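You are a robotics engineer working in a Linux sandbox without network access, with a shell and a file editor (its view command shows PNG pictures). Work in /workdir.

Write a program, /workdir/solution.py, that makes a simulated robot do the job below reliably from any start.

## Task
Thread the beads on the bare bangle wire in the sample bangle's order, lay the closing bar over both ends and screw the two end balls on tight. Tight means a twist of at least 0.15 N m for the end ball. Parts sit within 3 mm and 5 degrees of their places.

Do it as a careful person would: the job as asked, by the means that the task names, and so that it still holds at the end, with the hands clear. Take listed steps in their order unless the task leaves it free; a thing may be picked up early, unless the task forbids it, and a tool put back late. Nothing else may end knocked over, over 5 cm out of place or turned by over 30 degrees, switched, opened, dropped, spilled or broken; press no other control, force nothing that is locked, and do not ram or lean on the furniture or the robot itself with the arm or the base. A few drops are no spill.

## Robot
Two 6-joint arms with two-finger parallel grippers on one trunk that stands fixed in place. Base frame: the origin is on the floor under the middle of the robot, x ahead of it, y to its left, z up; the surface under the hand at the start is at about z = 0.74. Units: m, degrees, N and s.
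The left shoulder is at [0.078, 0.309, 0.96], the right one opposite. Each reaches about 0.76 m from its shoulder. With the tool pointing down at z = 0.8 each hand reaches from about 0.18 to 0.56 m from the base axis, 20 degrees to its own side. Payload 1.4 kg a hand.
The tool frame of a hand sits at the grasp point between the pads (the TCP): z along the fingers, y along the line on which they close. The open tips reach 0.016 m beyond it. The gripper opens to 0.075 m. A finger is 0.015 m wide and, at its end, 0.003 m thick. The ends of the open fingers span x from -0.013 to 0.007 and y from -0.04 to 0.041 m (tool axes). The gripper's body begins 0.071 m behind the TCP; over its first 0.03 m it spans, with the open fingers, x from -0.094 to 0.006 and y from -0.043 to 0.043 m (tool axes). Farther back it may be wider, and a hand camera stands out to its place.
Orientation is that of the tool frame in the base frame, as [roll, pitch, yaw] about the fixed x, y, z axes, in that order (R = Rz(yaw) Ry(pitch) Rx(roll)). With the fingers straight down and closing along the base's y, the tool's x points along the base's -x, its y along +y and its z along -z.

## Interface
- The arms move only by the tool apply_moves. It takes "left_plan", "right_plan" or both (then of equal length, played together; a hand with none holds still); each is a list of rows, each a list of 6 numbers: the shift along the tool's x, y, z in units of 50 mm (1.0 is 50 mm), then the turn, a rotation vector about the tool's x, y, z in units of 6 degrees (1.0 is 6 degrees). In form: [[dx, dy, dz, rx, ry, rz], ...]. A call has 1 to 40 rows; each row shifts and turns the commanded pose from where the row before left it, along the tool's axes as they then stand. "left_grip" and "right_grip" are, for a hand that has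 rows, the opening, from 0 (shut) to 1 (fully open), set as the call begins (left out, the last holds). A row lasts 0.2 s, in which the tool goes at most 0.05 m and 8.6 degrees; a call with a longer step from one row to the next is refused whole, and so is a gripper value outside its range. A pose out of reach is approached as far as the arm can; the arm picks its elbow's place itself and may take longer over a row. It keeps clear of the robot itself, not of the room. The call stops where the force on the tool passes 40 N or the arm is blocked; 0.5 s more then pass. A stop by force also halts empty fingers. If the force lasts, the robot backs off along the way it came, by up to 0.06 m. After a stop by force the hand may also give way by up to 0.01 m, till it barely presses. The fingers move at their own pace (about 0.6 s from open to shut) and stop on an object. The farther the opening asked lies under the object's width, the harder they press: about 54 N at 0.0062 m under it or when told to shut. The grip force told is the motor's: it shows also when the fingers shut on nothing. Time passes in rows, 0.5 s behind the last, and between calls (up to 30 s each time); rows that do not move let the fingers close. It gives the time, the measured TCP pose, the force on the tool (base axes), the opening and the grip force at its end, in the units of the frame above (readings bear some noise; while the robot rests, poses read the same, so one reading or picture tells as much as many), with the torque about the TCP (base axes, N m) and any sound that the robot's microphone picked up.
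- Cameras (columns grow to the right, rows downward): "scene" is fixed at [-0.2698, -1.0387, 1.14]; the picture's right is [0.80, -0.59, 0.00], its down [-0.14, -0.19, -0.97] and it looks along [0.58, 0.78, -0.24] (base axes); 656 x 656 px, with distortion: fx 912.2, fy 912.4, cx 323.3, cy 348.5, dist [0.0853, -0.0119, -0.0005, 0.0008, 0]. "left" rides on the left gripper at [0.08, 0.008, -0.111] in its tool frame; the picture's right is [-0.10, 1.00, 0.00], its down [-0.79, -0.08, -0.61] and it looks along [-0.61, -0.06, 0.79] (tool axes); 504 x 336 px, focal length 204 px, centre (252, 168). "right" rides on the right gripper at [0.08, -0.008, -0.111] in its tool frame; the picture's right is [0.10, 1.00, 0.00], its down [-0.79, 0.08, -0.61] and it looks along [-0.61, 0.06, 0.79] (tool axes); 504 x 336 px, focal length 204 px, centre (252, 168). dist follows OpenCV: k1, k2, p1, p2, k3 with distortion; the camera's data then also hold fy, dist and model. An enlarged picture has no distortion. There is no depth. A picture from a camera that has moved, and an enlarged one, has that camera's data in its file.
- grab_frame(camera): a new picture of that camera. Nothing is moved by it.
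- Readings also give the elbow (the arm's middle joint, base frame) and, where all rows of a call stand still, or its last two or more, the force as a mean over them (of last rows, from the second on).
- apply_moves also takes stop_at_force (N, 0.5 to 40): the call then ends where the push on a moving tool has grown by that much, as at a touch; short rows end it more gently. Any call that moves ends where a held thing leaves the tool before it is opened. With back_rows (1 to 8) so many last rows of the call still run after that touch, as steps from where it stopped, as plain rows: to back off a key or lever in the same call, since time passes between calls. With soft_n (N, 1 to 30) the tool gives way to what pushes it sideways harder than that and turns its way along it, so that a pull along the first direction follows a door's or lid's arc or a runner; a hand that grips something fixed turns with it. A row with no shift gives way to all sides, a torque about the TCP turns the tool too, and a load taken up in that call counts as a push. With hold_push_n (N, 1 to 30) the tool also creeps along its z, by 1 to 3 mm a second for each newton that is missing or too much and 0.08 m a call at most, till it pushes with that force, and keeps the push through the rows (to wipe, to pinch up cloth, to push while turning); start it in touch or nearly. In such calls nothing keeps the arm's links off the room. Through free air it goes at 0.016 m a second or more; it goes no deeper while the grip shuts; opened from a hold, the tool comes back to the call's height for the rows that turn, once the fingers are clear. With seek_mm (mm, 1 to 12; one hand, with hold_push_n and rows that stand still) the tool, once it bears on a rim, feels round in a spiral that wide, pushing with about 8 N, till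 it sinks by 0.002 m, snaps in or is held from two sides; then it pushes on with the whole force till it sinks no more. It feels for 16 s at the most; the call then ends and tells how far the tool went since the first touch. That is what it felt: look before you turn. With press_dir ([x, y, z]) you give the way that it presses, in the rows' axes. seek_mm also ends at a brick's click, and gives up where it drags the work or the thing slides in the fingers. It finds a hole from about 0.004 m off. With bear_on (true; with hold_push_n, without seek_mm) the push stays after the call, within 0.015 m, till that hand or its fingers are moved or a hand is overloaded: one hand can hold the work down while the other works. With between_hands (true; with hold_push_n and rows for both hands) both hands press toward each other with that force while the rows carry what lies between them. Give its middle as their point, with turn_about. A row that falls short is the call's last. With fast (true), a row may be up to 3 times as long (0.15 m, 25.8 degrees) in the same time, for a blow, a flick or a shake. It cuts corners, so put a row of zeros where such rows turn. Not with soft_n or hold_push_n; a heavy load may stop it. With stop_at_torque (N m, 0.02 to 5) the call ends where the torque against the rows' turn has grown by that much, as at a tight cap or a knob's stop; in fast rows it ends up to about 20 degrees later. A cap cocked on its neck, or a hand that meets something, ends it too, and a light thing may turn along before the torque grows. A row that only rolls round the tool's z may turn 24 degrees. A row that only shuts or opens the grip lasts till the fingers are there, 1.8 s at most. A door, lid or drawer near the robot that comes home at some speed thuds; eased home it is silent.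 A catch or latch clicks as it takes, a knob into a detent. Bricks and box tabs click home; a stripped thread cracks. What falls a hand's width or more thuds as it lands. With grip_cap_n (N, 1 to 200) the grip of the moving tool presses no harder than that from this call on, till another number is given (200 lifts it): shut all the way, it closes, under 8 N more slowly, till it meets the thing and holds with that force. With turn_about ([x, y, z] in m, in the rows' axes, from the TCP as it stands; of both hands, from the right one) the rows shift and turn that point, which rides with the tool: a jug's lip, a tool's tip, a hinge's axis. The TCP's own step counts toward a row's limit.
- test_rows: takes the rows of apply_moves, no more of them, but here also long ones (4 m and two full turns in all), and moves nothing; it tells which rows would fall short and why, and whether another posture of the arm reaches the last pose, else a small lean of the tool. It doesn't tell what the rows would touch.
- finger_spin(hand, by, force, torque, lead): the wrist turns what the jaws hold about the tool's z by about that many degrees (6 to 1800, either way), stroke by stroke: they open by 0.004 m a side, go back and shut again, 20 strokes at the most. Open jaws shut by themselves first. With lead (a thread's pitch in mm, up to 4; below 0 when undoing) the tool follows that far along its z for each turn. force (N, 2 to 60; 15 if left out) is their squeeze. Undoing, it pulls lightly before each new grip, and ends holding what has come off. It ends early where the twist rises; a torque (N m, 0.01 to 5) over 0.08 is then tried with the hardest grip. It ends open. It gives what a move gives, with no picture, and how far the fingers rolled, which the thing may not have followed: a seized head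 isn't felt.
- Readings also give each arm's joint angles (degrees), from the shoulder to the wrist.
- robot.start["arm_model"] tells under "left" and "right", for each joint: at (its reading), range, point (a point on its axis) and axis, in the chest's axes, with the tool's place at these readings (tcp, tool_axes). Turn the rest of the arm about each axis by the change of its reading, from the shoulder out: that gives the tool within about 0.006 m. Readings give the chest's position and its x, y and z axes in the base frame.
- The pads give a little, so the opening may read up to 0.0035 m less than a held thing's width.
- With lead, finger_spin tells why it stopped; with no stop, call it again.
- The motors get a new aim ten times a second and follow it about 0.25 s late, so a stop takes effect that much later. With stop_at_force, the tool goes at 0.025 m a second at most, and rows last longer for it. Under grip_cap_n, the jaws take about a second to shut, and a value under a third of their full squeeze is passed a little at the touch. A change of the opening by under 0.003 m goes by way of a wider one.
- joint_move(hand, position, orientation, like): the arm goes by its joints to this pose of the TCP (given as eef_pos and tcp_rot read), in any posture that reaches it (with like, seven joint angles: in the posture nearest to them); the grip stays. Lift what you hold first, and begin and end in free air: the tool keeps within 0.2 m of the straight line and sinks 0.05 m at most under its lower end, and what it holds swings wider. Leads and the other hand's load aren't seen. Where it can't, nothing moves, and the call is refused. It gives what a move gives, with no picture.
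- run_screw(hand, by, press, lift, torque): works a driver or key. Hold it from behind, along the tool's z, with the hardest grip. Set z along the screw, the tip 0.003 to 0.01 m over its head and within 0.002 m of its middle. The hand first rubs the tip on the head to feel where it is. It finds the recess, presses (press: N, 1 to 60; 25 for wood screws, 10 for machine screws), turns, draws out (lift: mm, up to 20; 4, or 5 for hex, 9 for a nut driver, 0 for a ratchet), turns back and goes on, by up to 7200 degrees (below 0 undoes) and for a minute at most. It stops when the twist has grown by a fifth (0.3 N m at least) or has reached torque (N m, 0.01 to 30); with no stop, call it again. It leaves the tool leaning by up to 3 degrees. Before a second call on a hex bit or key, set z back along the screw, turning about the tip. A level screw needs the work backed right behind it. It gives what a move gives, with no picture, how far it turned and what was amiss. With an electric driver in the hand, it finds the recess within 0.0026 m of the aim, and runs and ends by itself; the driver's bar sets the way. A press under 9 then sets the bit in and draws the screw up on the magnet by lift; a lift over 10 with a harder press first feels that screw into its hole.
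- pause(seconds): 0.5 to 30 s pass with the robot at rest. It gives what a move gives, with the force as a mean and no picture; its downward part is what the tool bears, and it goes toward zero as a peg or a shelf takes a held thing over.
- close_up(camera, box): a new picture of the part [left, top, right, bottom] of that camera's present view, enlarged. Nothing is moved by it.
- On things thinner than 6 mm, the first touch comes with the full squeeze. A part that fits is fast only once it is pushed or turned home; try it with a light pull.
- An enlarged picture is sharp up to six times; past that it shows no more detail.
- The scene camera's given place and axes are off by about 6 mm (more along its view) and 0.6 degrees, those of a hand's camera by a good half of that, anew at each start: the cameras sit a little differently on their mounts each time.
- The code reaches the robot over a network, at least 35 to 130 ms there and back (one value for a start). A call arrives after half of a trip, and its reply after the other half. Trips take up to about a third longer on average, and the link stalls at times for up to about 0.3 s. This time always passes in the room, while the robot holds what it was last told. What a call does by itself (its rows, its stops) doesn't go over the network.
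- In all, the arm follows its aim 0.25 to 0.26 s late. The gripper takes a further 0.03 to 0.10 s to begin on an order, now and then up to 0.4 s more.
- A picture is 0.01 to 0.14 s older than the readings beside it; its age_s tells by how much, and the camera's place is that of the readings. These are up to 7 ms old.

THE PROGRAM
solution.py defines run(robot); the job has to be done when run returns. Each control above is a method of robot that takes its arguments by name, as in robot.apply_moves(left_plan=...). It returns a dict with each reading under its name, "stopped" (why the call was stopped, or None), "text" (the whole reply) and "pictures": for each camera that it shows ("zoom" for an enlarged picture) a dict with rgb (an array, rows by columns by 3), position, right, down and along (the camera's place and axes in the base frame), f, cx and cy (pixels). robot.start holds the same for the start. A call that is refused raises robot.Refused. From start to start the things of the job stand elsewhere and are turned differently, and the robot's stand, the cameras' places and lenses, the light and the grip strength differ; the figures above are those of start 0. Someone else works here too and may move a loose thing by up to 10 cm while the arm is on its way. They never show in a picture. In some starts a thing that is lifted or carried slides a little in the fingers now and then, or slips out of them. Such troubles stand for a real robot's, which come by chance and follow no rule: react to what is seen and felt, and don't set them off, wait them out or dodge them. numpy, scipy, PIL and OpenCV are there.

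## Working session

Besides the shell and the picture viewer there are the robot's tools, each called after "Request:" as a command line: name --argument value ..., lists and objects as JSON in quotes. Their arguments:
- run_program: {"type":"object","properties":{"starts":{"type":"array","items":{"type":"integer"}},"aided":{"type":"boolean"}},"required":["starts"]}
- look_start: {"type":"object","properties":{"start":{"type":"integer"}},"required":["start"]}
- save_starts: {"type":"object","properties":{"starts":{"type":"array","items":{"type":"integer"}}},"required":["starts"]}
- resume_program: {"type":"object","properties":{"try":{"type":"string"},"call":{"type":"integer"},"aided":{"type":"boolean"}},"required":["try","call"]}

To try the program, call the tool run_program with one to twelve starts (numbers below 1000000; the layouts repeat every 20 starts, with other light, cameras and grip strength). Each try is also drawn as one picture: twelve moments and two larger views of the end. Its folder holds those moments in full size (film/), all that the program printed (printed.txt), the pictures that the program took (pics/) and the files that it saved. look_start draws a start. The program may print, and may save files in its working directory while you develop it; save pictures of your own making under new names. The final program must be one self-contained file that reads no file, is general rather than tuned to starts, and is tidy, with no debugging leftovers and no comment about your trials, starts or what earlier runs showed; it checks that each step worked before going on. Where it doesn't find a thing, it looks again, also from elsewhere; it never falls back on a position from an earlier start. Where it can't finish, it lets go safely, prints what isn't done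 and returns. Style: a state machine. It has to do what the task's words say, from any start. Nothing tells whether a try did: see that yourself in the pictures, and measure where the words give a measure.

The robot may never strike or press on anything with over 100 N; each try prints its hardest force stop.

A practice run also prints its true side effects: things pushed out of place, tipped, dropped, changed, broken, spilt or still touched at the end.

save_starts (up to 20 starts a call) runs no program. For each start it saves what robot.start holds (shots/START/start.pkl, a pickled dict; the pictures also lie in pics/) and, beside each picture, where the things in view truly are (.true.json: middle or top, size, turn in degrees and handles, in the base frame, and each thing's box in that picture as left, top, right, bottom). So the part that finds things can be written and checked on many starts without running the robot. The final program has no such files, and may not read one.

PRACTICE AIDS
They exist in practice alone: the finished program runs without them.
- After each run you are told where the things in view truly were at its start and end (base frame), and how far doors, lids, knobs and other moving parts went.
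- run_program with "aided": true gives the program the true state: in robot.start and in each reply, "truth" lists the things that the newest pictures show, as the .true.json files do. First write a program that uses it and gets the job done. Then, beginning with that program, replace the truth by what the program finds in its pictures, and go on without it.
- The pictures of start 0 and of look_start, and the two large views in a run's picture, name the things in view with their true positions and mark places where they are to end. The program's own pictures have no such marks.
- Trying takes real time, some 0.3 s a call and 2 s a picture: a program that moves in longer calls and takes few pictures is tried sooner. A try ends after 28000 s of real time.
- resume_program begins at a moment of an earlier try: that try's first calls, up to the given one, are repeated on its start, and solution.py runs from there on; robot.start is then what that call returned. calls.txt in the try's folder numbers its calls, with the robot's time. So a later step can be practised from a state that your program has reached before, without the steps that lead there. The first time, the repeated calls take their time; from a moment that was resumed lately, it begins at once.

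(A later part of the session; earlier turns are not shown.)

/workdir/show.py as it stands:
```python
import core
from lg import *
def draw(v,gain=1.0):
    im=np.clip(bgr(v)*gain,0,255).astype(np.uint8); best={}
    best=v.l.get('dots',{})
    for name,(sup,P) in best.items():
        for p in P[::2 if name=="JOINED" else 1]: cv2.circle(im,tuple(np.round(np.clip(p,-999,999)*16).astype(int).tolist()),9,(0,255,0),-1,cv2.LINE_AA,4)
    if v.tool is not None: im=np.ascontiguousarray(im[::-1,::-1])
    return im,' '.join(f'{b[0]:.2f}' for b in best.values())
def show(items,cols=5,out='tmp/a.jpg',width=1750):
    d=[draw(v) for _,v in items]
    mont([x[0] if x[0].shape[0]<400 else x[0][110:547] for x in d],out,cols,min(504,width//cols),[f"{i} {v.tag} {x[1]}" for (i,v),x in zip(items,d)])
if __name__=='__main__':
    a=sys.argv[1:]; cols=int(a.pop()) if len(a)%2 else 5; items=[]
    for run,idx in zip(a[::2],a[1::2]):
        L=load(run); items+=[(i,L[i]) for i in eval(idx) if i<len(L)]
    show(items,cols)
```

```bash
cd /workdir; grep -E "stroke|sunk|fars|##" runs/019_start0/trace.txt | cut -c1-250 | sed 's/  */ /g' | head -50; for s in 6 1 15; do echo == $s; grep -E "sunk|fars|##| end |wire|inspect [a-z]* b" runs/019_start$s/trace.txt | grep -v ">>" | cut -c1-120 | sed 's/  */ /g'| head -44; done
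```

```text
[31] ## inspect: the end ball is not where it was
[38] fars [-1.70 -1.17] [ 0.06 0.00 0.13]
[39] fars [-0.14 0.07] [ 0.06 0.00 0.14]
[39] sunk [ 0.22 -0.61 -1.52]
[39] sunk [-0.65 0.72 -1.31]
[40] sunk [ 0.66 3.26 -2.02]
[41] sunk [-1.23 1.89 -0.39]
[41] strokes right 96.668 -29.332
[42] stroke 0 25 0.86 [493.17 -14.06 873.22] [-3.48 3.58 0.06] 0.2 [-2.50 -3.50 -0.70] [ 0.12 -0.04 0.05] 0.091 [-0.69 0.53 1.13 0.90 0.11 -0.16] 26.8 0.015 None
[43] stroke 1 25 0.97 [493.05 -14.58 872.88] [-4.13 4.96 0.05] 0.1 [-2.80 -3.60 0.00] [ 0.14 0.02 0.05] 0.103 [-0.64 0.24 1.02 0.96 0.08 -0.17] 26.7 0.015 None
[44] stroke 2 25 0.92 [493.14 -14.25 872.41] [-4.58 5.37 -1.70] 0.2 [-2.80 -2.70 -1.10] [ 0.05 0.03 0.02] 0.064 [-0.29 0.82 1.28 0.94 -0.03 -0.17] 26.8 0.015 None
[45] stroke 3 25 0.92 [493.02 -14.33 872.34] [-3.38 5.76 0.15] -0.3 [-2.70 -2.70 0.00] [ 0.07 0.03 0.05] 0.093 [-0.29 0.24 0.92 0.86 0.01 -0.17] 21.2 0.015 None
[46] stroke 4 25 0.97 [493.04 -14.27 872.19] [-3.48 5.44 0.16] 0.3 [-0.50 -1.80 0.30] [ 0.08 0.03 0.07] 0.088 [-0.55 -0.07 0.27 0.32 0.11 -0.10] 21.0 0.015 None
[47] stroke 5 25 0.95 [493.11 -14.34 871.98] [-4.20 7.44 -2.61] -0.1 [-2.10 -3.50 -1.00] [ 0.12 0.00 0.03] 0.076 [-0.83 0.70 1.19 0.87 0.11 -0.14] 20.9 0.015 None
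[48] stroke 6 25 0.96 [493.61 -14.33 871.23] [-5.55 6.16 -1.51] 0.3 [-4.00 -3.30 -0.10] [ 0.13 0.04 0.02] 0.083 [-0.18 0.38 1.26 1.15 -0.08 -0.17] 20.5 0.015 None
[49] stroke 7 25 0.91 [493.17 -14.03 871.43] [-5.51 5.61 -0.44] 0.2 [-2.40 -2.10 -0.60] [ 0.10 0.04 0.06] 0.099 [-0.11 0.49 0.93 0.73 -0.10 -0.14] 21.8 0.015 None
[50] stroke 8 25 0.97 [493.23 -13.93 871.29] [-3.19 7.43 -1.01] -0.3 [-2.50 -2.70 0.20] [ 0.03 0.01 0.08] 0.122 [-0.32 0.14 0.83 0.82 0.08 -0.21] 20.8 0.015 None
[51] stroke 9 25 0.96 [493.43 -13.70 870.92] [-5.33 5.68 0.83] 0.4 [-3.20 -3.50 0.30] [ 0.16 0.01 0.00] 0.061 [-0.52 0.08 0.96 0.98 0.04 -0.12] 20.8 0.015 None
[52] stroke 10 25 0.92 [493.36 -13.63 871.07] [-4.15 5.97 1.97] -0.0 [-2.50 -2.80 0.40] [ 0.09 -0.01 0.06] 0.105 [-0.38 -0.01 0.72 0.78 0.07 -0.16] 21.2 0.015 None
[53] stroke 11 25 0.88 [493.65 -13.57 870.36] [-3.80 5.28 -1.59] 0.4 [-1.90 -3.60 -2.20] [ 0.17 -0.01 0.04] 0.085 [-0.92 1.26 1.48 0.87 0.05 -0.12] 26.2 0.015 None
[54] stroke 12 25 0.89 [493.40 -13.13 870.39] [-2.95 6.16 -1.11] 0.1 [-1.60 -2.30 0.30] [ 0.01 0.01 0.01] 0.038 [-0.49 0.04 0.58 0.61 0.15 -0.13] 26.6 0.015 None
[55] stroke 13 25 1.0 [493.38 -13.82 870.17] [-3.71 5.74 0.99] 0.0 [-2.10 -2.90 -0.50] [ 0.09 -0.03 0.02] 0.061 [-0.58 0.42 0.93 0.75 0.10 -0.12] 20.8 0.015 None
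[56] stroke 14 25 0.92 [493.63 -13.36 869.72] [-4.31 5.06 1.05] 0.2 [-3.50 -3.20 0.20] [ 0.12 -0.04 0.04] 0.09 [-0.27 0.13 1.00 0.98 0.03 -0.16] 26.2 0.015 None
[57] stroke 15 25 0.99 [492.78 -11.92 869.40] [-2.53 4.37 0.11] 0.1 [-2.60 -2.90 -0.20] [ 0.00 -0.02 0.06] 0.098 [-0.39 0.37 1.01 0.89 0.12 -0.21] 26.3 0.015 None
[58] stroke 16 25 0.92 [493.69 -13.26 869.49] [-2.51 5.13 -0.39] 0.3 [-2.50 -3.40 -0.50] [ 0.12 -0.04 0.09] 0.129 [-0.61 0.45 1.07 0.87 0.10 -0.18] 26.8 0.015 None
[59] stroke 17 25 0.93 [493.50 -13.49 868.89] [-11.66 6.11 8.65] 22.9 [-1.00 -2.10 0.80] [-0.14 0.16 0.03] 0.072 [-0.54 -0.04 0.53 0.63 0.21 -0.21] 21.8 0.0 stopped in row 17 (right hand): the held thing left the tool; the commanded pose is
[60] stroke 18 25 0.98 [493.74 -13.58 869.10] [-5.97 6.63 9.47] 19.4 [ 2.80 3.20 2.30] [-0.06 -0.02 -0.04] -0.086 [ 0.48 -1.37 -1.87 -1.11 -0.03 0.16] 41.4 0.0 stopped in row 17 (right hand): the held thing left the tool; the commanded pose is n
[61] stroke 19 25 0.96 [493.91 -12.73 868.99] [-7.94 3.41 10.68] 33.3 [ 2.10 1.70 0.60] [-0.12 0.05 -0.04] -0.068 [ 0.05 -0.35 -0.84 -0.54 0.04 0.04] 42.3 0.0 stopped in row 15 (right hand): the held thing left the tool; the commanded pose is n
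[62] stroke 20 25 0.97 [494.43 -13.49 869.38] [-8.92 -1.05 10.34] 82.6 [-2.40 -2.00 -1.40] [-0.02 0.02 -0.05] -0.041 [-0.21 0.90 1.39 0.85 0.09 0.07] 41.9 0.0 stopped in row 8 (right hand): the held thing left the tool; the commanded pose is no
[63] stroke 21 40 0.98 [494.17 -12.70 869.19] [-7.48 4.42 10.62] 29.6 [ 3.90 5.30 1.90] [-0.08 0.07 -0.10] -0.176 [ 0.98 -1.23 -2.28 -1.49 -0.26 0.28] 41.7 0.0 stopped in row 16 (right hand): the held thing left the tool; the commanded pose is n
[64] stroke 22 40 0.99 [494.35 -12.49 869.01] [-8.11 7.17 1.61] 1.1 [-1.40 -3.80 -0.90] [ 0.06 0.07 0.14] 0.201 [-1.04 0.72 1.16 0.89 0.19 -0.28] 28.4 0.014 None
[65] stroke 23 200 0.93 [495.20 -12.36 869.83] [-21.33 -1.95 0.03] 3.9 [-2.10 -1.80 2.20] [ 0.21 0.02 0.12] 0.165 [ 0.00 -0.98 -0.07 0.45 -0.05 -0.12] 54.4 0.015 None
[66] ## screw: the end ball is not on the wire
[72] ## lift: the end ball is not in the fingers as it was
[79] fars [ 4.64 1.83] [ 1.10 -0.00 5.47]
[79] ## line_up: the ends of the wire are not seen clearly
[81] fars [ 0.06 -3.25] [ 0.42 0.00 2.22]
[82] ## line_up: the wire is not where it was
== 6
[28] wire 0.744 [540.37 -49.51 864.01] -7.612
[30] inspect pink bead 0.753 [ 798.43 259.15 742.21] [-0.00 -0.00 1.00]
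[34] inspect pink bead 0 [ 759.49 268.26 742.21] [-0.00 -0.00 1.00]
[35] ## inspect: the pink bead is not where it was
[36] inspect pink bead 0.806 [ 797.03 258.48 742.16] [-0.00 0.00 1.00]
[40] inspect pink bead 0 [ 757.10 260.73 742.16] [-0.00 0.00 1.00]
[41] ## inspect: the pink bead is not where it was
[42] inspect pink bead 0.841 [ 800.06 259.01 741.43] [-0.00 0.00 1.00]
[46] inspect pink bead 0 [ 761.11 268.13 741.43] [-0.00 0.00 1.00]
[47] ## inspect: the pink bead is not where it was
[48] inspect pink bead 0.862 [ 502.56 115.86 752.72] [-0.00 0.00 1.00]
[53] end 0.919 [-0.15 0.77 -0.29]
[53] end 0.833 [ 2.83 2.15 3.13]
[53] fars [ 4.73 3.95] [-1.91 0.25 -3.95]
[53] ## line_up: the ends of the wire are not seen clearly
[55] end 0.909 [-0.29 2.28 0.13]
[55] end 0.731 [ 2.88 3.09 3.35]
[55] fars [ 3.33 1.84] [-1.77 0.23 -3.86]
[55] ## line_up: the ends of the wire are not seen clearly
== 1
[28] wire 0.724 [493.47 -48.88 862.65] 7.245
[31] inspect end ball 0.783 [ 392.42 166.48 747.11] [-0.00 0.00 -1.00]
[37] inspect end ball 0.467 [ 341.10 1.49 753.12] [-0.53 -0.85 0.00]
[42] end 0.626 [ 0.21 1.49 4.18]
[42] end 0.684 [ 0.73 3.15 2.79]
[42] fars [ 3.87 2.76] [ 0.23 0.03 1.25]
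[43] end 0.724 [ 0.58 -1.07 0.76]
[43] end 0.707 [-0.14 -2.45 0.11]
[43] fars [-3.05 -2.18] [ 0.09 0.01 0.73]
[43] sunk [-0.71 -0.30 -0.60]
[43] sunk [ 0.28 0.15 -1.38]
[44] sunk [ 1.74 1.14 -0.95]
[45] sunk [-1.03 0.10 7.11]
[45] ## start_ball: the end ball has not caught the thread
[47] end 0.541 [-0.01 -0.26 -0.61]
[47] end 0.724 [-0.42 -0.12 -2.15]
[47] fars [ 0.37 0.43] [ 0.32 0.04 1.56]
[48] end 0.745 [-0.57 0.07 -4.43]
[48] end 0.735 [-0.24 0.10 -2.10]
[48] fars [-0.01 -0.03] [-0.32 -0.04 -2.34]
[48] sunk [-0.35 -1.24 3.59]
[48] sunk [ 1.77 -0.56 3.08]
[49] sunk [ 1.25 -0.86 2.94]
[50] sunk [-2.45 0.69 4.78]
[50] ## start_ball: the end ball has not caught the thread
[52] end 0.571 [ 0.63 0.98 5.10]
[52] end 0.694 [ 0.87 1.52 3.93]
[52] fars [ 1.28 0.75] [ 0.18 0.02 1.10]
[53] end 0.571 [-0.43 0.64 -1.12]
[53] end 0.786 [-0.23 0.93 -2.27]
[53] fars [ 0.71 0.29] [ 0.15 0.02 1.10]
[53] sunk [ 0.22 -0.79 0.27]
[53] sunk [ 0.54 -0.60 0.26]
[54] sunk [ 1.00 0.57 0.36]
[55] sunk [-0.80 0.81 6.51]
[55] ## start_ball: the end ball has not caught the thread
[57] inspect end ball 0.864 [ 345.51 -205.91 748.11] [ 0.00 0.00 1.00]
[62] end 1.0 [ 1.56 -3.11 -0.54]
[62] end 1.0 [-2.29 -4.93 -4.00]
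[62] fars [-3.29 -1.44] [ 2.56 0.32 4.25]
[62] ## line_up: the ends of the wire are not seen clearly
[64] end 0.939 [ 1.98 -3.82 -0.58]
[64] end 1.0 [-2.16 -5.65 -3.89]
[64] fars [-3.35 -1.15] [ 2.54 0.32 4.27]
== 15
[28] wire 0.722 [ 492.22 -101.41 863.93] 7.31
[30] inspect end ball 0 [ 332.11 214.17 747.50] [ 0.00 0.00 1.00]
[31] ## inspect: the end ball is not where it was
[33] inspect end ball 0.254 [ 513.60 306.82 740.76] [ 0.49 0.87 -0.00]
[34] ## inspect: the end ball is not where it was
[36] inspect end ball 0.284 [ 550.21 377.39 744.94] [-0.00 -0.00 1.00]
[37] ## inspect: the end ball is not where it was
[38] inspect end ball 0 [ 506.21 305.56 747.50] [ 0.00 0.00 1.00]
[39] ## inspect: the end ball is not where it was
[40] inspect end ball 0 [ 548.31 376.46 747.50] [ 0.00 0.00 1.00]
[41] ## inspect: the end ball is not where it was
```

```bash
cd /workdir && grep -E "^\[(3[0-9])\]" runs/019_start6/trace.txt | cut -c1-150 | head -20; grep ">>" runs/019_start0/trace.txt | head -16; for s in 1 6 15; do tail -1 runs/019_start$s/trace.txt; done; python3 show.py 019_start6 "[28,31,32,33,38]" 019_start1 "[28,37,43,44,45]" 019_start0 "[40,41,42,59,65]" 5
```

```text
[30] inspect pink bead 0.753 [ 798.43  259.15  742.21] [-0.00 -0.00  1.00]
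[30] >> plan call 54 snap 5 t=82 real=126 0
[30] >> drag call 54 snap 6 t=82 real=126 0
[30] drag left [-13.17 112.00  90.00]
[31]   fit 0.859 [-2.35  0.64 -1.25]
[32]   on [-0.44 -1.63 -1.60]
[33]   off [-1.92 -1.26 -8.08]
[33] >> choose call 69 snap 7 t=105 real=160 0
[33] >> inspect call 69 snap 8 t=105 real=160 0
[34] inspect pink bead 0 [ 759.49  268.26  742.21] [-0.00 -0.00  1.00]
[35] ## inspect: the pink bead is not where it was
[35] >> recover call 72 snap 9 t=110 real=169 0
[35] >> choose call 74 snap 10 t=113 real=173 0
[35] >> inspect call 74 snap 11 t=113 real=173 0
[36] inspect pink bead 0.806 [ 797.03  258.48  742.16] [-0.00  0.00  1.00]
[36] >> plan call 76 snap 12 t=114 real=177 0
[36] >> drag call 76 snap 13 t=114 real=177 0
[36] drag left [ -3.22 112.00  90.00]
[37]   fit 0.888 [-1.87  2.15 -1.13]
[38]   on [-0.18  0.35 -2.37]
[-1] >> survey call 0 snap 0 t=0 real=0 
[27] >> find_wire call 46 snap 1 t=36 real=77 0
[28] >> read_sample call 49 snap 2 t=65 real=104 0
[29] >> choose call 51 snap 3 t=68 real=108 0
[29] >> inspect call 51 snap 4 t=68 real=108 13
[31] >> recover call 55 snap 5 t=80 real=125 13
[31] >> choose call 57 snap 6 t=84 real=129 13
[31] >> inspect call 57 snap 7 t=84 real=129 13
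[33] >> plan call 62 snap 8 t=94 real=147 13
[33] >> pick call 62 snap 9 t=94 real=147 13
[36] >> lift call 69 snap 10 t=103 real=163 13
[37] >> line_up call 72 snap 11 t=106 real=171 13
[39] >> start_ball call 76 snap 12 t=110 real=183 13
[41] >> screw call 90 snap 13 t=126 real=223 13
[66] >> recover call 278 snap 14 t=491 real=971 13
[66] >> choose call 280 snap 15 t=494 real=975 13
[64] >> recover call 172 snap 35 t=231 real=475 13
[55] >> recover call 137 snap 33 t=196 real=325 0
[41] >> recover call 79 snap 17 t=109 real=173 13
```

View /workdir/tmp/a.jpg

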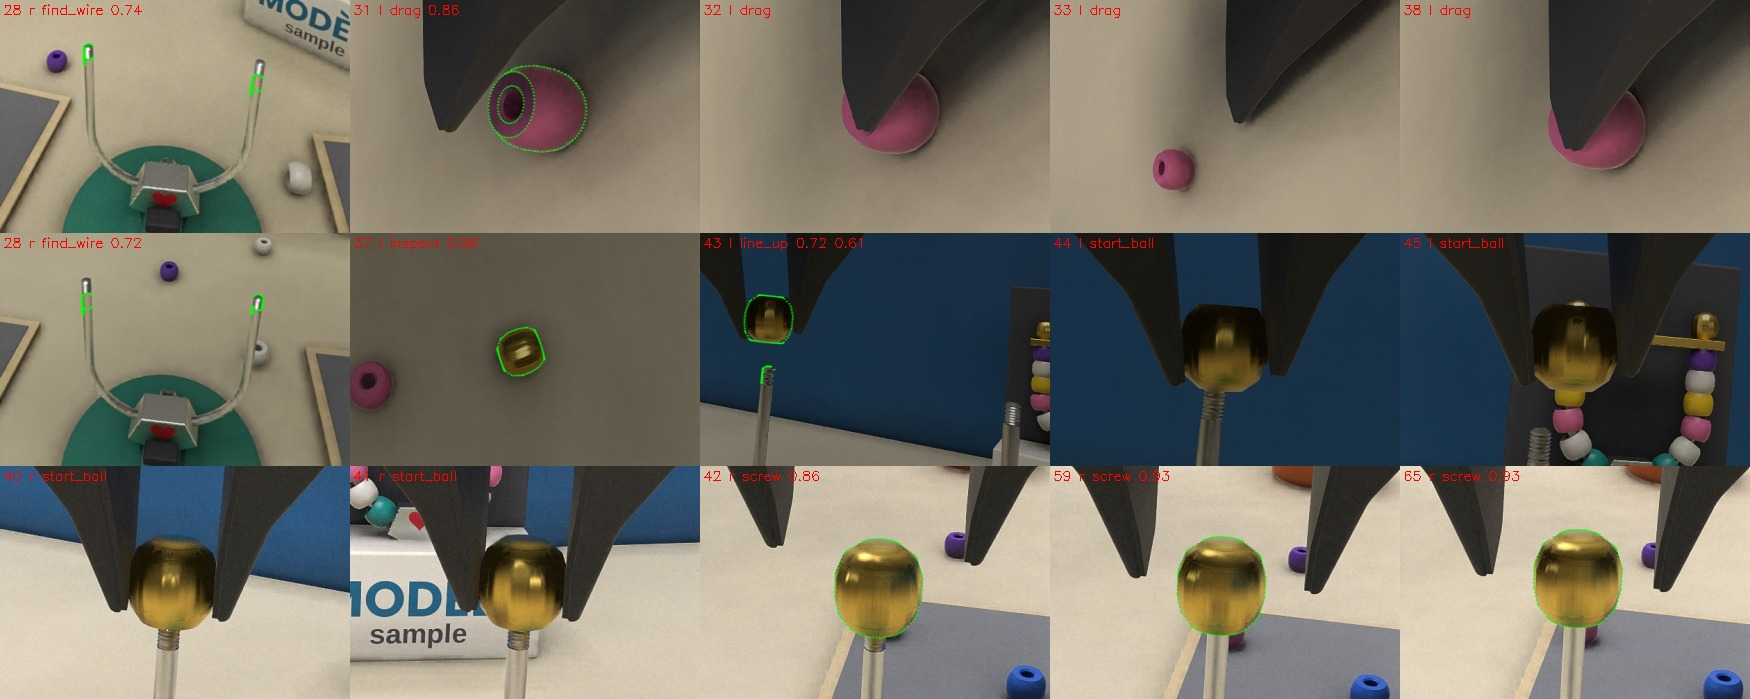

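```bash
cd /workdir && ls && wc -l src/*.py && cat src/00_base.py src/10_kin.py src/20_view.py
```

```text
an1.py
an10.py
an11.py
an12.py
an13.py
an14.py
an15.py
an16.py
an17.py
an18.py
an19.py
an2.py
an20.py
an21.py
an22.py
an23.py
an24.py
an25.py
an26.py
an27.py
an28.py
an29.py
an3.py
an30.py
an31.py
an32.py
an33.py
an34.py
an4.py
an5.py
an6.py
an7.py
an8.py
an9.py
build.py
core.py
dev.py
ed.py
exp.py
exp_old.py
exp_screw.py
kin.py
lg.py
mont.py
old
pics
resume.py
runs
shots
show.py
solution.py
src
start0
sunk.py
tmp
vis.py
   96 src/00_base.py
  101 src/10_kin.py
  103 src/20_view.py
   98 src/30_round.py
  169 src/35_shape.py
  109 src/40_calib.py
  124 src/45_layout.py
  146 src/47_parts.py
   99 src/48_table.py
  104 src/50_arm.py
   59 src/60_survey.py
  135 src/65_plan.py
  370 src/80_job.py
 1713 total
"""Make a bangle like the sample: thread the beads, lay the closing bar, screw on the end balls."""
import itertools
from dataclasses import dataclass, field

import cv2
import numpy as np
from scipy.optimize import least_squares
from scipy.spatial.transform import Rotation

# Sizes of the parts and of the work place (m).
TABLE_Z = 0.74
BOARD_HEIGHT = 0.007
RADIUS = 0.008
BEAD_HEIGHT = 0.012
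BALL_HEIGHT = 0.015
WIRE_RADIUS = 0.002
WIRE_SPAN = 0.072
WIRE_TOP_Z = TABLE_Z + 0.127
BAR_SIZE = np.array([0.092, 0.016, 0.005])
BAR_REST_Z = TABLE_Z + 0.0185
CLEAR_Z = TABLE_Z + 0.215
UP = np.array([0.0, 0.0, 1.0])


class Trouble(Exception):
    """A step did not work out."""


# ---------------------------------------------------------------- geometry

def unit(v):
    v = np.asarray(v, float)
    return v / np.linalg.norm(v, axis=-1, keepdims=True)


def norm(v):
    return np.linalg.norm(v, axis=-1)


def turn(vector):
    return Rotation.from_rotvec(vector).as_matrix()


def turn_vector(matrix):
    return Rotation.from_matrix(matrix).as_rotvec()


def pose(rotation, position):
    out = np.eye(4)
    out[:3, :3], out[:3, 3] = rotation, position
    return out


def upright(yaw, position, tilt=0.0):
    """A frame with this heading, whose z leans that way by the tilt (degrees)."""
    return pose(Rotation.from_euler('ZY', [yaw, tilt], degrees=True).as_matrix(), position)


def shifted(frame, shift):
    return pose(frame[:3, :3], frame[:3, 3] + shift)


def place(frame, points):
    """Points given in a frame, in the axes that the frame is given in."""
    return np.asarray(points) @ frame[:3, :3].T + frame[:3, 3]


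def local(frame, points):
    return (np.asarray(points) - frame[:3, 3]) @ frame[:3, :3]


def tool_rotation(yaw, pitch, roll=0.0):
    """Fingers straight down, then swung out by pitch toward the heading yaw (degrees)."""
    return Rotation.from_euler('ZYZ', [yaw, 180 - pitch, roll], degrees=True).as_matrix()


def pose_with(rotation, tool_point, position):
    """The tool pose that puts a point of the tool at a position."""
    return pose(rotation, np.asarray(position) - rotation @ tool_point)


def heading(v):
    return float(np.degrees(np.arctan2(v[1], v[0])))


def level(degrees):
    a = np.radians(degrees)
    return np.stack([np.cos(a), np.sin(a), np.zeros_like(a)], -1)


def wrap(degrees, period=360.0):
    return (degrees + period / 2) % period - period / 2


def circle(n):
    return level(np.arange(n) * 360.0 / n)[:, :2]
# ---------------------------------------------------------------- arms

JOINTS = [0, 1, 3, 4, 5, 6]
HAND_MASS_POINT = np.array([-0.0445, 0.0, -0.12])


class Chain:
    """Kinematics of one arm, and how the true hand and camera lie off the readings.

    errors: joint offsets (6), sag of the three pitch joints (3), shift of the arm's foot (3),
    turn (3) and shift (3) of the camera on its mount.
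    """
    USUAL_ERRORS = np.r_[np.zeros(6), np.radians([0.5, 0.5, 2.0]), np.zeros(9)]
    ERROR_SCALE = np.r_[np.radians([0.5, 0.6, 0.6, 3, 3, 3]), np.radians([0.7, 1, 2]), 0.015, 0.008, 0.01,
                        np.radians([0.3] * 3), 0.004, 0.004, 0.008]

    def __init__(self, start, side):
        model, chest = start['arm_model'][side], np.array(start['chest position'])
        self.side = side
        self.zero = np.radians(model['at'])[JOINTS]
        self.limits = np.radians(model['range'])[JOINTS]
        self.points = np.array(model['point'])[JOINTS] + chest
        self.axes = unit(np.array(model['axis'])[JOINTS])
        self.tool = pose(Rotation.from_matrix(np.transpose(model['tool_axes'])).as_matrix(), model['tcp'] + chest)
        self.foot = self.points[0]
        self.given_mount = np.linalg.inv(self.read_pose(start)) @ camera_pose(start['pictures'][side])
        self.errors = self.USUAL_ERRORS.copy()
        self.table_tone = np.zeros(3)

    def read_pose(self, reading):
        rotation = Rotation.from_euler('xyz', reading[self.side + '_tcp_rot'], degrees=True)
        return pose(rotation.as_matrix(), reading[self.side + '_eef_pos'])

    def read_joints(self, reading):
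        seed = np.radians(reading[self.side + '_joint angles'])[JOINTS]
        return self.invert(self.read_pose(reading), seed, self.nominal, self.limits + [-0.05, 0.05])[0]

    def links(self, q):
        """The tool pose, and each joint's axis and a point on it."""
        frame, axes, points = np.eye(4), np.empty((6, 3)), np.empty((6, 3))
        for i, rotation in enumerate(turn(self.axes * (q - self.zero)[:, None])):
            axes[i], points[i] = frame[:3, :3] @ self.axes[i], place(frame, self.points[i])
            frame = frame @ pose(rotation, self.points[i] - rotation @ self.points[i])
        return frame @ self.tool, axes, points

    def nominal(self, q):
        return self.links(q)[0]

    def jacobian(self, q, tool_point=(0.0, 0.0, 0.0)):
        tool, axes, points = self.links(q)
        return np.vstack([np.cross(axes, place(tool, tool_point) - points).T, axes.T])

    def true(self, q):
        bent = q + self.errors[:6]
        bent[1:4] -= self.errors[6:9] * (self.jacobian(q, HAND_MASS_POINT)[2, 1:4] + [0.35, 0.25, 0.05])
        tool = self.nominal(bent)
        return shifted(tool, self.offset(tool[:3, 3]))

    def offset(self, point):
        """The shift of the whole arm, and that the hand travels a little less far than it is read to."""
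        return self.errors[9:12] - [0.007, 0.014, 0] * (point - [0.4, self.foot[1] / 2, 0])

    @property
    def mount(self):
        return self.given_mount @ pose(turn(self.errors[12:15]), self.errors[15:18])

    def bearing(self, point):
        return heading(point - self.foot)

    def solve(self, goal, seed, spare=0.004):
        """Joint angles for a true tool pose. The elbow keeps some reach to spare, as a straight arm is unsteady."""
        upper, lower = np.diff(self.points[1:4], axis=0)
        spare += max(self.offset(goal[:3, 3]) @ level(self.bearing(goal[:3, 3])), 0)
        limits = self.limits + [0.03, -0.03]
        limits[2, 0] = (self.zero[2] - np.arccos(unit(upper) @ unit(lower))
                        + 2 * np.arccos(1 - spare / (norm(upper) + norm(lower))))
        return self.invert(goal, seed, self.true, limits)

    def reaches(self, goal, spare=0.01):
        return self.solve(goal, self.zero, spare)[1] < 3e-4

    def invert(self, goal, q, forward, limits):
        """Joint angles for a tool pose, and by how much they miss it."""
        weights = np.array([1, 1, 1, 0.2, 0.2, 0.2])
        for _ in range(25):
            now = forward(q)
            miss = weights * np.r_[goal[:3, 3] - now[:3, 3], turn_vector(goal[:3, :3] @ now[:3, :3].T)]
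            jac = weights[:, None] * self.jacobian(q)
            for _ in range(2):
                step = np.linalg.solve(jac.T @ jac + 2e-5 * np.eye(6), jac.T @ miss)
                jac[:, np.clip(q + step, *limits.T) == q] = 0
            if np.abs(step).max() < 1e-5:
                break
            q = np.clip(q + step * min(1.0, 0.4 / np.abs(step).max()), *limits.T)
        return q, norm(miss)


def finger_corners(opening, side):
    """The corners of one finger (tool axes)."""
    outline = [(0.007, 0.016, 0.003), (-0.006, 0.016, 0.003), (-0.075, -0.06, 0.0055), (0.007, -0.06, 0.0055)]
    return np.array([[x, side * (opening / 2 + t), z] for x, z, thick in outline for t in (0, thick)])
# ---------------------------------------------------------------- pictures

OPPONENT_COLOURS = np.float32([[1 / 3, 1 / 3, 1 / 3], [0.8, -0.8, 0], [-0.4, -0.4, 0.8]])
TONE_AXES = OPPONENT_COLOURS * np.float32([[1], [2.5], [2.5]])
TONE_FLOOR = 12


def camera_pose(picture):
    axes = np.transpose([picture['right'], picture['down'], picture['along']])
    return pose(Rotation.from_matrix(axes).as_matrix(), picture['position'])


class View:
    """A picture with its pinhole camera."""

    def __init__(self, rgb, focal, centre, frame):
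        self.rgb, self.focal, self.centre, self.frame = rgb, focal, np.asarray(centre, float), frame

    @property
    def eye(self):
        return self.frame[:3, 3]

    @property
    def matrix(self):
        return np.array([[self.focal, 0, self.centre[0]], [0, self.focal, self.centre[1]], [0, 0, 1]])

    def project(self, points):
        p = local(self.frame, points)
        return self.centre + self.focal * p[..., :2] / np.maximum(p[..., 2:], 1e-4)

    def ray(self, pixels):
        xy = (np.asarray(pixels, float) - self.centre) / self.focal
        return unit(np.concatenate([xy, np.ones_like(xy[..., :1])], -1)) @ self.frame[:3, :3].T

    def on_level(self, pixels, z):
        return meet_level(self.eye, self.ray(pixels), z)

    def pixels(self, step=1):
        rows, columns = self.rgb.shape[:2]
        return np.stack(np.meshgrid(np.arange(0.0, columns, step), np.arange(0.0, rows, step)), -1)

    def shows(self, points, margin=0.0):
        pixels = self.project(points)
        return np.all((pixels >= margin) & (pixels <= np.array(self.rgb.shape[1::-1]) - 1 - margin), -1)

    def covered(self, bodies, margin):
        """The mask of convex bodies, each given by its corners, with a margin in pixels."""
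        mask = np.zeros(self.rgb.shape[:2], np.uint8)
        for corners in bodies:
            hull = cv2.convexHull(np.clip(self.project(corners), -2e4, 2e4).astype(np.int32))
            cv2.polylines(cv2.fillConvexPoly(mask, hull, 1), [hull], True, 1, 2 * margin)
        return mask

    def facing(self, point, pixel_size, half):
        """The part round a point, as an upright camera aimed at it would see it: balls are circles there."""
        along = unit(point - self.eye)
        right = unit(np.cross(along, UP + [1e-3, 0, 0]))
        frame = pose(np.transpose([right, np.cross(along, right), along]), self.eye)
        out = View(None, norm(point - self.eye) / pixel_size, [half, half], frame)
        shrink = self.focal / out.focal
        source = cv2.GaussianBlur(self.rgb, (0, 0), 0.45 * shrink) if shrink > 1.3 else self.rgb
        warp = self.matrix @ self.frame[:3, :3].T @ frame[:3, :3] @ np.linalg.inv(out.matrix)
        out.rgb = cv2.warpPerspective(source, warp, (2 * half + 1,) * 2, borderMode=cv2.BORDER_REPLICATE,
                                      flags=cv2.INTER_CUBIC | cv2.WARP_INVERSE_MAP)
        return out


class HandView(View):
    """A picture of a hand's camera, which keeps the joint angles it was taken at."""

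    def __init__(self, picture, chain, joints):
        super().__init__(picture['rgb'], picture['f'], [picture['cx'] - 0.5, picture['cy'] - 0.5], None)
        self.chain, self.joints = chain, joints
        self.put(chain.true(joints))

    def put(self, tool):
        self.tool, self.frame = tool, tool @ self.chain.mount

    @property
    def table_tone(self):
        return self.chain.table_tone


def meet_level(eye, rays, z):
    return eye + rays * (z - eye[..., 2:]) / np.minimum(rays[..., 2:], -1e-3)


def sample(image, pixels):
    pixels = np.asarray(pixels, np.float32)
    shape = pixels.shape[:-1] + image.shape[2:]
    if not pixels.size:
        return np.zeros(shape, image.dtype)
    flat = pixels.reshape(-1, pixels.shape[-2], 2)
    return cv2.remap(image, flat[..., 0], flat[..., 1], cv2.INTER_LINEAR, borderMode=cv2.BORDER_REPLICATE).reshape(shape)


def tones(rgb, blur=0.7):
    """Lightness, redness and blueness on a log scale, where exposure and colour cast are mere offsets."""
    return cv2.transform(np.log(cv2.GaussianBlur(rgb.astype(np.float32), (0, 0), blur) + TONE_FLOOR), TONE_AXES)


def rgb_of(tone):
    return np.exp(np.linalg.solve(TONE_AXES, tone)) - TONE_FLOOR
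```

```bash
cd /workdir && cat src/30_round.py src/35_shape.py
```

```text
# ---------------------------------------------------------------- beads and balls in pictures

# Redness and blueness of each kind of round part against the table's.
PALETTE = {'white': (-0.06, 0.19), 'teal': (-1.84, 1.09), 'pink': (1.12, 0.24), 'yellow': (0.27, -2.13),
           'purple': (0.64, 1.44), 'red': (2.31, -0.69), 'orange': (1.31, -1.86), 'blue': (-1.12, 2.04),
           'ball': (0.28, -1.32)}


@dataclass(eq=False)
class Sighting:
    """A round thing in one picture."""
    view: View
    ray: np.ndarray
    distance: float
    roundness: float
    kind: str
    free: float

    def at(self, z=TABLE_Z + RADIUS):
        return meet_level(self.view.eye, self.view.frame[:3, :3] @ self.ray, z)


def colour_of(tone):
    """The palette's name for a tone that is given against the table's, or None."""
    misses = {name: norm(tone[1:] - np.array(hue)) / (0.13 + 0.3 * norm(hue)) for name, hue in PALETTE.items()}
    name = min(misses, key=misses.get)
    return name if misses[name] < 1 else None


def kind_of(tone, table_tone):
    """The kind of round part with a tone that is given against the table's. Gold is paler than yellow."""
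    name = colour_of(tone)
    if name in ('yellow', 'ball'):
        _, green, blue = rgb_of(tone + table_tone) / rgb_of(table_tone)
        return 'ball' if blue > 0.35 * green else 'yellow'
    return None if name == 'white' and tone[0] < -0.8 else name


def is_ground(tone):
    """Whether tones, given against the table's, are those of the table or of a beading board."""
    return (np.abs(tone[..., 1]) < 0.25) & (np.abs(tone[..., 2]) < 0.62) & (tone[..., 0] > -1.25)


def round_spots(view, floor=0.12):
    """Places on the table where a bead-sized disc stands out from all that is round it."""
    middle = view.on_level(np.array(view.rgb.shape[1::-1]) / 2, TABLE_Z)
    size = RADIUS * view.focal / norm(middle - view.eye)
    step = max(2, int(size / 6))
    pixels = view.pixels(step)
    points = view.on_level(pixels, TABLE_Z + RADIUS)
    rays = unit(points - view.eye)
    across = unit(np.cross(rays, view.frame[:3, 1]))
    a, b = (view.project(points + RADIUS * e) - pixels for e in (across, np.cross(rays, across)))
    image = tones(view.rgb, max(0.8, size / 12))
    steps = [norm(sample(image, pixels + 0.7 * (a * c + b * s)) - sample(image, pixels + 1.25 * (a * c + b * s)))
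             for c, s in circle(20)]
    score = np.sort(steps, 0)[2:9].mean(0)
    score[(points[..., 0] < 0.13) | (points[..., 0] > 0.92) | (np.abs(points[..., 1]) > 0.75)] = 0
    peaks = (score > floor) & (score == cv2.dilate(score, np.ones((7, 7), np.uint8)))
    return sorted(zip(score[peaks], points[peaks]), key=lambda spot: -spot[0])


def fit_round(view, point):
    """Fit the outline of the bead-sized ball that lies about at a point."""
    radius = 32.0
    patch = view.facing(point, RADIUS / radius, 60)
    image = tones(patch.rgb, max(1.0, 0.5 * patch.focal / view.focal))
    spokes = circle(72)
    centre = patch.centre.copy()
    design = np.c_[spokes, np.ones(len(spokes))]
    for reach in (9, 4):
        radii = radius + np.arange(-reach, reach + 0.1, 0.5)
        along = centre + spokes[:, None] * radii[:, None]
        best = norm(sample(image, along + spokes[:, None]) - sample(image, along - spokes[:, None])).argmax(1)
        edge, found = centre + spokes * radii[best, None], (best > 0) & (best < len(radii) - 1)
        for scale in (4, 2, 1.5, 1, 1, 1):
            miss = norm(edge - centre) - radius
            weight = found / (1 + (miss / scale) ** 2) + 1e-6
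            step = np.linalg.lstsq(design * weight[:, None], miss * weight, rcond=None)[0]
            centre, radius = centre + step[:2], radius + step[2]
    inside = np.median(image[norm(patch.pixels() - np.clip(centre, 30, 90)) < 26], 0) - view.table_tone
    ring = sample(image, centre + 46 * spokes) - view.table_tone
    return Sighting(view, patch.ray(centre) @ view.frame[:3, :3], RADIUS * patch.focal / max(radius, 1.0),
                    np.mean(found & (np.abs(miss) < 2)), kind_of(inside, view.table_tone), np.mean(is_ground(ring)))


def sight_round_parts(view):
    """The beads and balls that a picture shows on the table."""
    out = []
    for contrast, point in round_spots(view):
        size = RADIUS * view.focal / local(view.frame, point)[2]
        if size < 4.2 or not view.shows(point, 1.2 * size) or any(norm(s.at() - point) < 0.01 for s in out):
            continue
        seen = fit_round(view, point)
        if (seen.kind and seen.roundness > 0.42 and seen.free > 0.6 and (seen.kind == 'white' or contrast > 0.5)
                and 0.8 < seen.distance / norm(point - view.eye) < 1.35):
            out.append(seen)
    return out
# ---------------------------------------------------------------- exact shapes in close pictures

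@dataclass(eq=False)
class Shape:
    """Points on the edges of a body, each with its direction and the normals of the two faces that meet there."""
    points: np.ndarray
    tangents: np.ndarray
    normals: np.ndarray
    sharp: np.ndarray

    @classmethod
    def of(cls, edges):
        columns = [np.broadcast_arrays(points, tangent, first, second, sharp) for points, tangent, first, second, sharp
                   in edges]
        points, tangents, first, second, sharp = (np.concatenate(c) for c in zip(*columns))
        return cls(points, unit(tangents), np.stack([first, second], 1), sharp[:, 0])

    @classmethod
    def joined(cls, pieces):
        """One body made of several shapes, each at its frame."""
        columns = [(place(f, s.points), s.tangents @ f[:3, :3].T, s.normals @ f[:3, :3].T, s.sharp) for s, f in pieces]
        return cls(*(np.concatenate(c) for c in zip(*columns)))

    def seen_from(self, eye):
        front = np.einsum('nij,nj->ni', self.normals, eye - self.points) > 0
        return np.where(self.sharp, front.any(1), front[:, 0] != front[:, 1])


def rim(radius, centre, normal):
    """The edge of an upright hole."""
    out = level(np.arange(0, 360, 10))
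    return centre + radius * out, np.cross(UP, out), normal, normal, True


def lathe(profile, sharp):
    """The edges of a turned body. The profile gives radius and height in mm, from the bottom up."""
    out = level(np.arange(0, 360, 6))
    before, after = (level(np.arange(0, 360, 6) + half) for half in (-3, 3))
    profile = np.array(profile) / 1000
    runs = np.diff(profile, axis=0)
    edges = []
    for i, ((r, h), (dr, dh)) in enumerate(zip(profile, runs)):
        if i:
            below = runs[i - 1, 1] * out - runs[i - 1, 0] * UP
            edges.append((r * out + h * UP, np.cross(UP, out), below, dh * out - dr * UP, i in sharp))
        count = round(dh / (0.09 * profile[:, 0].max()))
        for t in (np.arange(count) + 0.5) / max(count, 1):
            edges.append(((r + t * dr) * out + (h + t * dh) * UP, dr * out + dh * UP,
                          dh * before - dr * UP, dh * after - dr * UP, False))
    return edges


def cuboid(size):
    edges = []
    for along, first, second in (np.roll(np.eye(3), k, 0) for k in range(3)):
        steps = np.arange(0.001, size @ along, 0.0015 if size @ along > 0.03 else 0.0007)[:, None] - size @ along / 2
        for a, b in itertools.product((first, -first), (second, -second)):
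            edges.append(((a + b) * size / 2 + steps * along, along, a, b, True))
    return edges


BEAD = Shape.of(lathe([(0, -6), (6.17, -6), (7.43, -4), (7.93, -1.7), (7.93, 1.7), (7.43, 4), (6.17, 6), (0, 6)], (1, 6))
                + [rim(0.0035, side * 0.006 * UP, side * UP) for side in (-1, 1)])
BALL = Shape.of(lathe([(0, -7.5), (5.58, -7.5), (7.3, -5.1), (7.95, -2), (7.95, 1.75), (6.8, 5.3), (4.15, 7.5),
                       (0, 7.5)], (1,)) + [rim(0.0028, -0.0075 * UP, -UP)])
BALL_MOUTH = Shape.of([rim(radius, -0.0075 * UP, -UP) for radius in (0.0027, 0.0029, 0.0056)])
BAR_HOLES = np.outer([-0.5, 0.5], [WIRE_SPAN, 0, 0])
BAR = Shape.of(cuboid(BAR_SIZE) + [rim(0.0032, hole + UP * BAR_SIZE / 2, UP) for hole in BAR_HOLES])
THREAD = [(1.97, -5.9), (1.95, -0.8), (0.7, 0), (0, 0)]
WIRE_END = Shape.of(lathe([(1.97, -11)] + THREAD, (1,)))
WIRE_STUB = Shape.of(lathe(THREAD, ()))


@dataclass(eq=False)
class Fit:
    """Where one picture shows a body, and the share of its edges that the picture bears out."""
    frame: np.ndarray
    support: float
    view: View

    @property
    def position(self):
        return self.frame[:3, 3]

    @property
    def axis(self):
        return self.frame[:3, 2]


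class Edges:
    """The edges that a picture shows round a point."""

    def __init__(self, view, point, reach, pixel_size=0.0001, in_front=()):
        self.view, self.pixel_size = view, pixel_size
        self.patch = view.facing(point, pixel_size, int(reach / pixel_size))
        self.hidden = self.patch.covered(in_front, int(0.001 / pixel_size))
        blur = max(1.2, 0.7 * self.patch.focal / view.focal)
        light = (self.patch.rgb / np.float32(255)) ** 1.5
        image = cv2.transform(cv2.GaussianBlur(light, (0, 0), blur), OPPONENT_COLOURS)
        self.faint = 0.018 * (cv2.blur(image[..., 0], (15, 15)) + 0.01)
        self.slopes = [cv2.Sobel(image, -1, *order, scale=1 / 8) for order in ((1, 0), (0, 1))]
        self.maps = None

    def outline(self, shape, frame):
        """The visible edge points of a body: in space, in the patch, and their normals in the patch."""
        seen = shape.seen_from(local(frame, self.view.eye))
        points, tangents = place(frame, shape.points[seen]), shape.tangents[seen] @ frame[:3, :3].T
        free = sample(self.hidden, self.patch.project(points)) == 0
        points, tangents = points[free], tangents[free]
        pixels = self.patch.project(points)
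        along = unit(self.patch.project(points + 1e-5 * tangents) - pixels + 1e-12)
        return points, pixels, along[:, ::-1] * [1, -1]

    @staticmethod
    def strength(across, along, faint):
        return np.maximum(across - along, 0) / (across + faint)

    def search(self, shape, frame, reach):
        """The body shifted across the line of sight to where its outline matches best, and the match."""
        if self.maps is None:
            gx, gy = self.slopes
            slopes = [norm(gx * c + gy * s) for c, s in np.float32(circle(24)[:12])]
            strengths = [self.strength(slopes[k], slopes[k - 6], self.faint) for k in range(12)]
            self.maps = [cv2.blur(cv2.dilate(s, None, iterations=2), (3, 3)) for s in strengths]
        _, pixels, normals = self.outline(shape, frame)
        span = int(reach / self.pixel_size)
        score = np.zeros((2 * span + 1,) * 2, np.float32)
        bins = np.round(np.arctan2(normals[:, 1], normals[:, 0]) * 12 / np.pi).astype(int) % 12
        for (u, v), k in zip(np.clip(np.round(pixels).astype(int), span, len(self.maps[0]) - span - 1), bins):
            score += self.maps[k][v - span:v + span + 1, u - span:u + span + 1]
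        _, best, _, where = cv2.minMaxLoc(score)
        scale = norm(frame[:3, 3] - self.view.eye) / self.patch.focal
        return shifted(frame, self.patch.frame[:3, :2] @ (np.array(where) - span) * scale), best / max(len(bins), 1)

    def misses(self, shape, frame, reach):
        """How far, in pixels, the picture's edges lie off the outline, how clear they are, and the derivatives."""
        points, pixels, normals = self.outline(shape, frame)
        if len(points) < 8:
            return np.zeros(1), np.zeros(1), np.zeros((1, 6))
        offsets = np.arange(-reach, reach + 0.1, 0.25)
        gx, gy = (sample(s, pixels[:, None] + normals[:, None] * offsets[:, None]) for s in self.slopes)
        c, s = normals.T[..., None, None]
        across, along = cv2.blur(norm(gx * c + gy * s), (5, 1)), norm(gy * c - gx * s)
        rows, best = np.arange(len(points)), across.argmax(1)
        clear = self.strength(across[rows, best], along[rows, best], sample(self.faint, pixels))
        clear *= (best > 0) & (best < len(offsets) - 1)
        pull = normals @ self.patch.frame[:3, :2].T
        sight = (points - self.view.eye) / local(self.patch.frame, points)[:, 2:]
        pull = pull - np.sum(pull * sight, 1, keepdims=True) * self.patch.frame[:3, 2]
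        pull *= self.patch.focal / local(self.patch.frame, points)[:, 2:]
        return offsets[best], clear, np.c_[pull, np.cross(points - frame[:3, 3], pull)]

    def fit(self, shape, frame, depth=0.01, tilt=0.01, spin=0.01):
        """Move the body till its outline lies on the picture's edges. The rest says how far off it may be."""
        sight, axis, moved = unit(frame[:3, 3] - self.view.eye), frame[:3, 2], np.zeros(6)
        prior = np.diag([1e4] * 3 + [np.radians(tilt) ** -2] * 3)
        prior[:3, :3] += np.outer(sight, sight) / depth ** 2
        prior[3:, 3:] += np.outer(axis, axis) * (np.radians(spin) ** -2 - np.radians(tilt) ** -2)
        for reach, scale in ((7, 4), (6, 3), (4, 2), (3, 1.2), (3, 0.8), (3, 0.8)):
            miss, clear, slope = self.misses(shape, frame, reach)
            weighted = slope.T * clear / (1 + (miss / scale) ** 2)
            step = np.linalg.solve(weighted @ slope + prior, weighted @ miss - prior @ moved)
            frame, moved = pose(turn(step[3:]) @ frame[:3, :3], frame[:3, 3] + step[:3]), moved + step
        return Fit(frame, float(np.mean((clear > 0.25) & (np.abs(miss) < 1.3))), self.view)

    def find(self, shape, frames, reach, keep=1, **leeway):
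        """The best fit that comes of several guesses, each of which may be off by the reach."""
        found = sorted((self.search(shape, frame, reach) for frame in frames), key=lambda f: -f[1])
        return max((self.fit(shape, frame, **leeway) for frame, _ in found[:keep]), key=lambda f: f.support)
```

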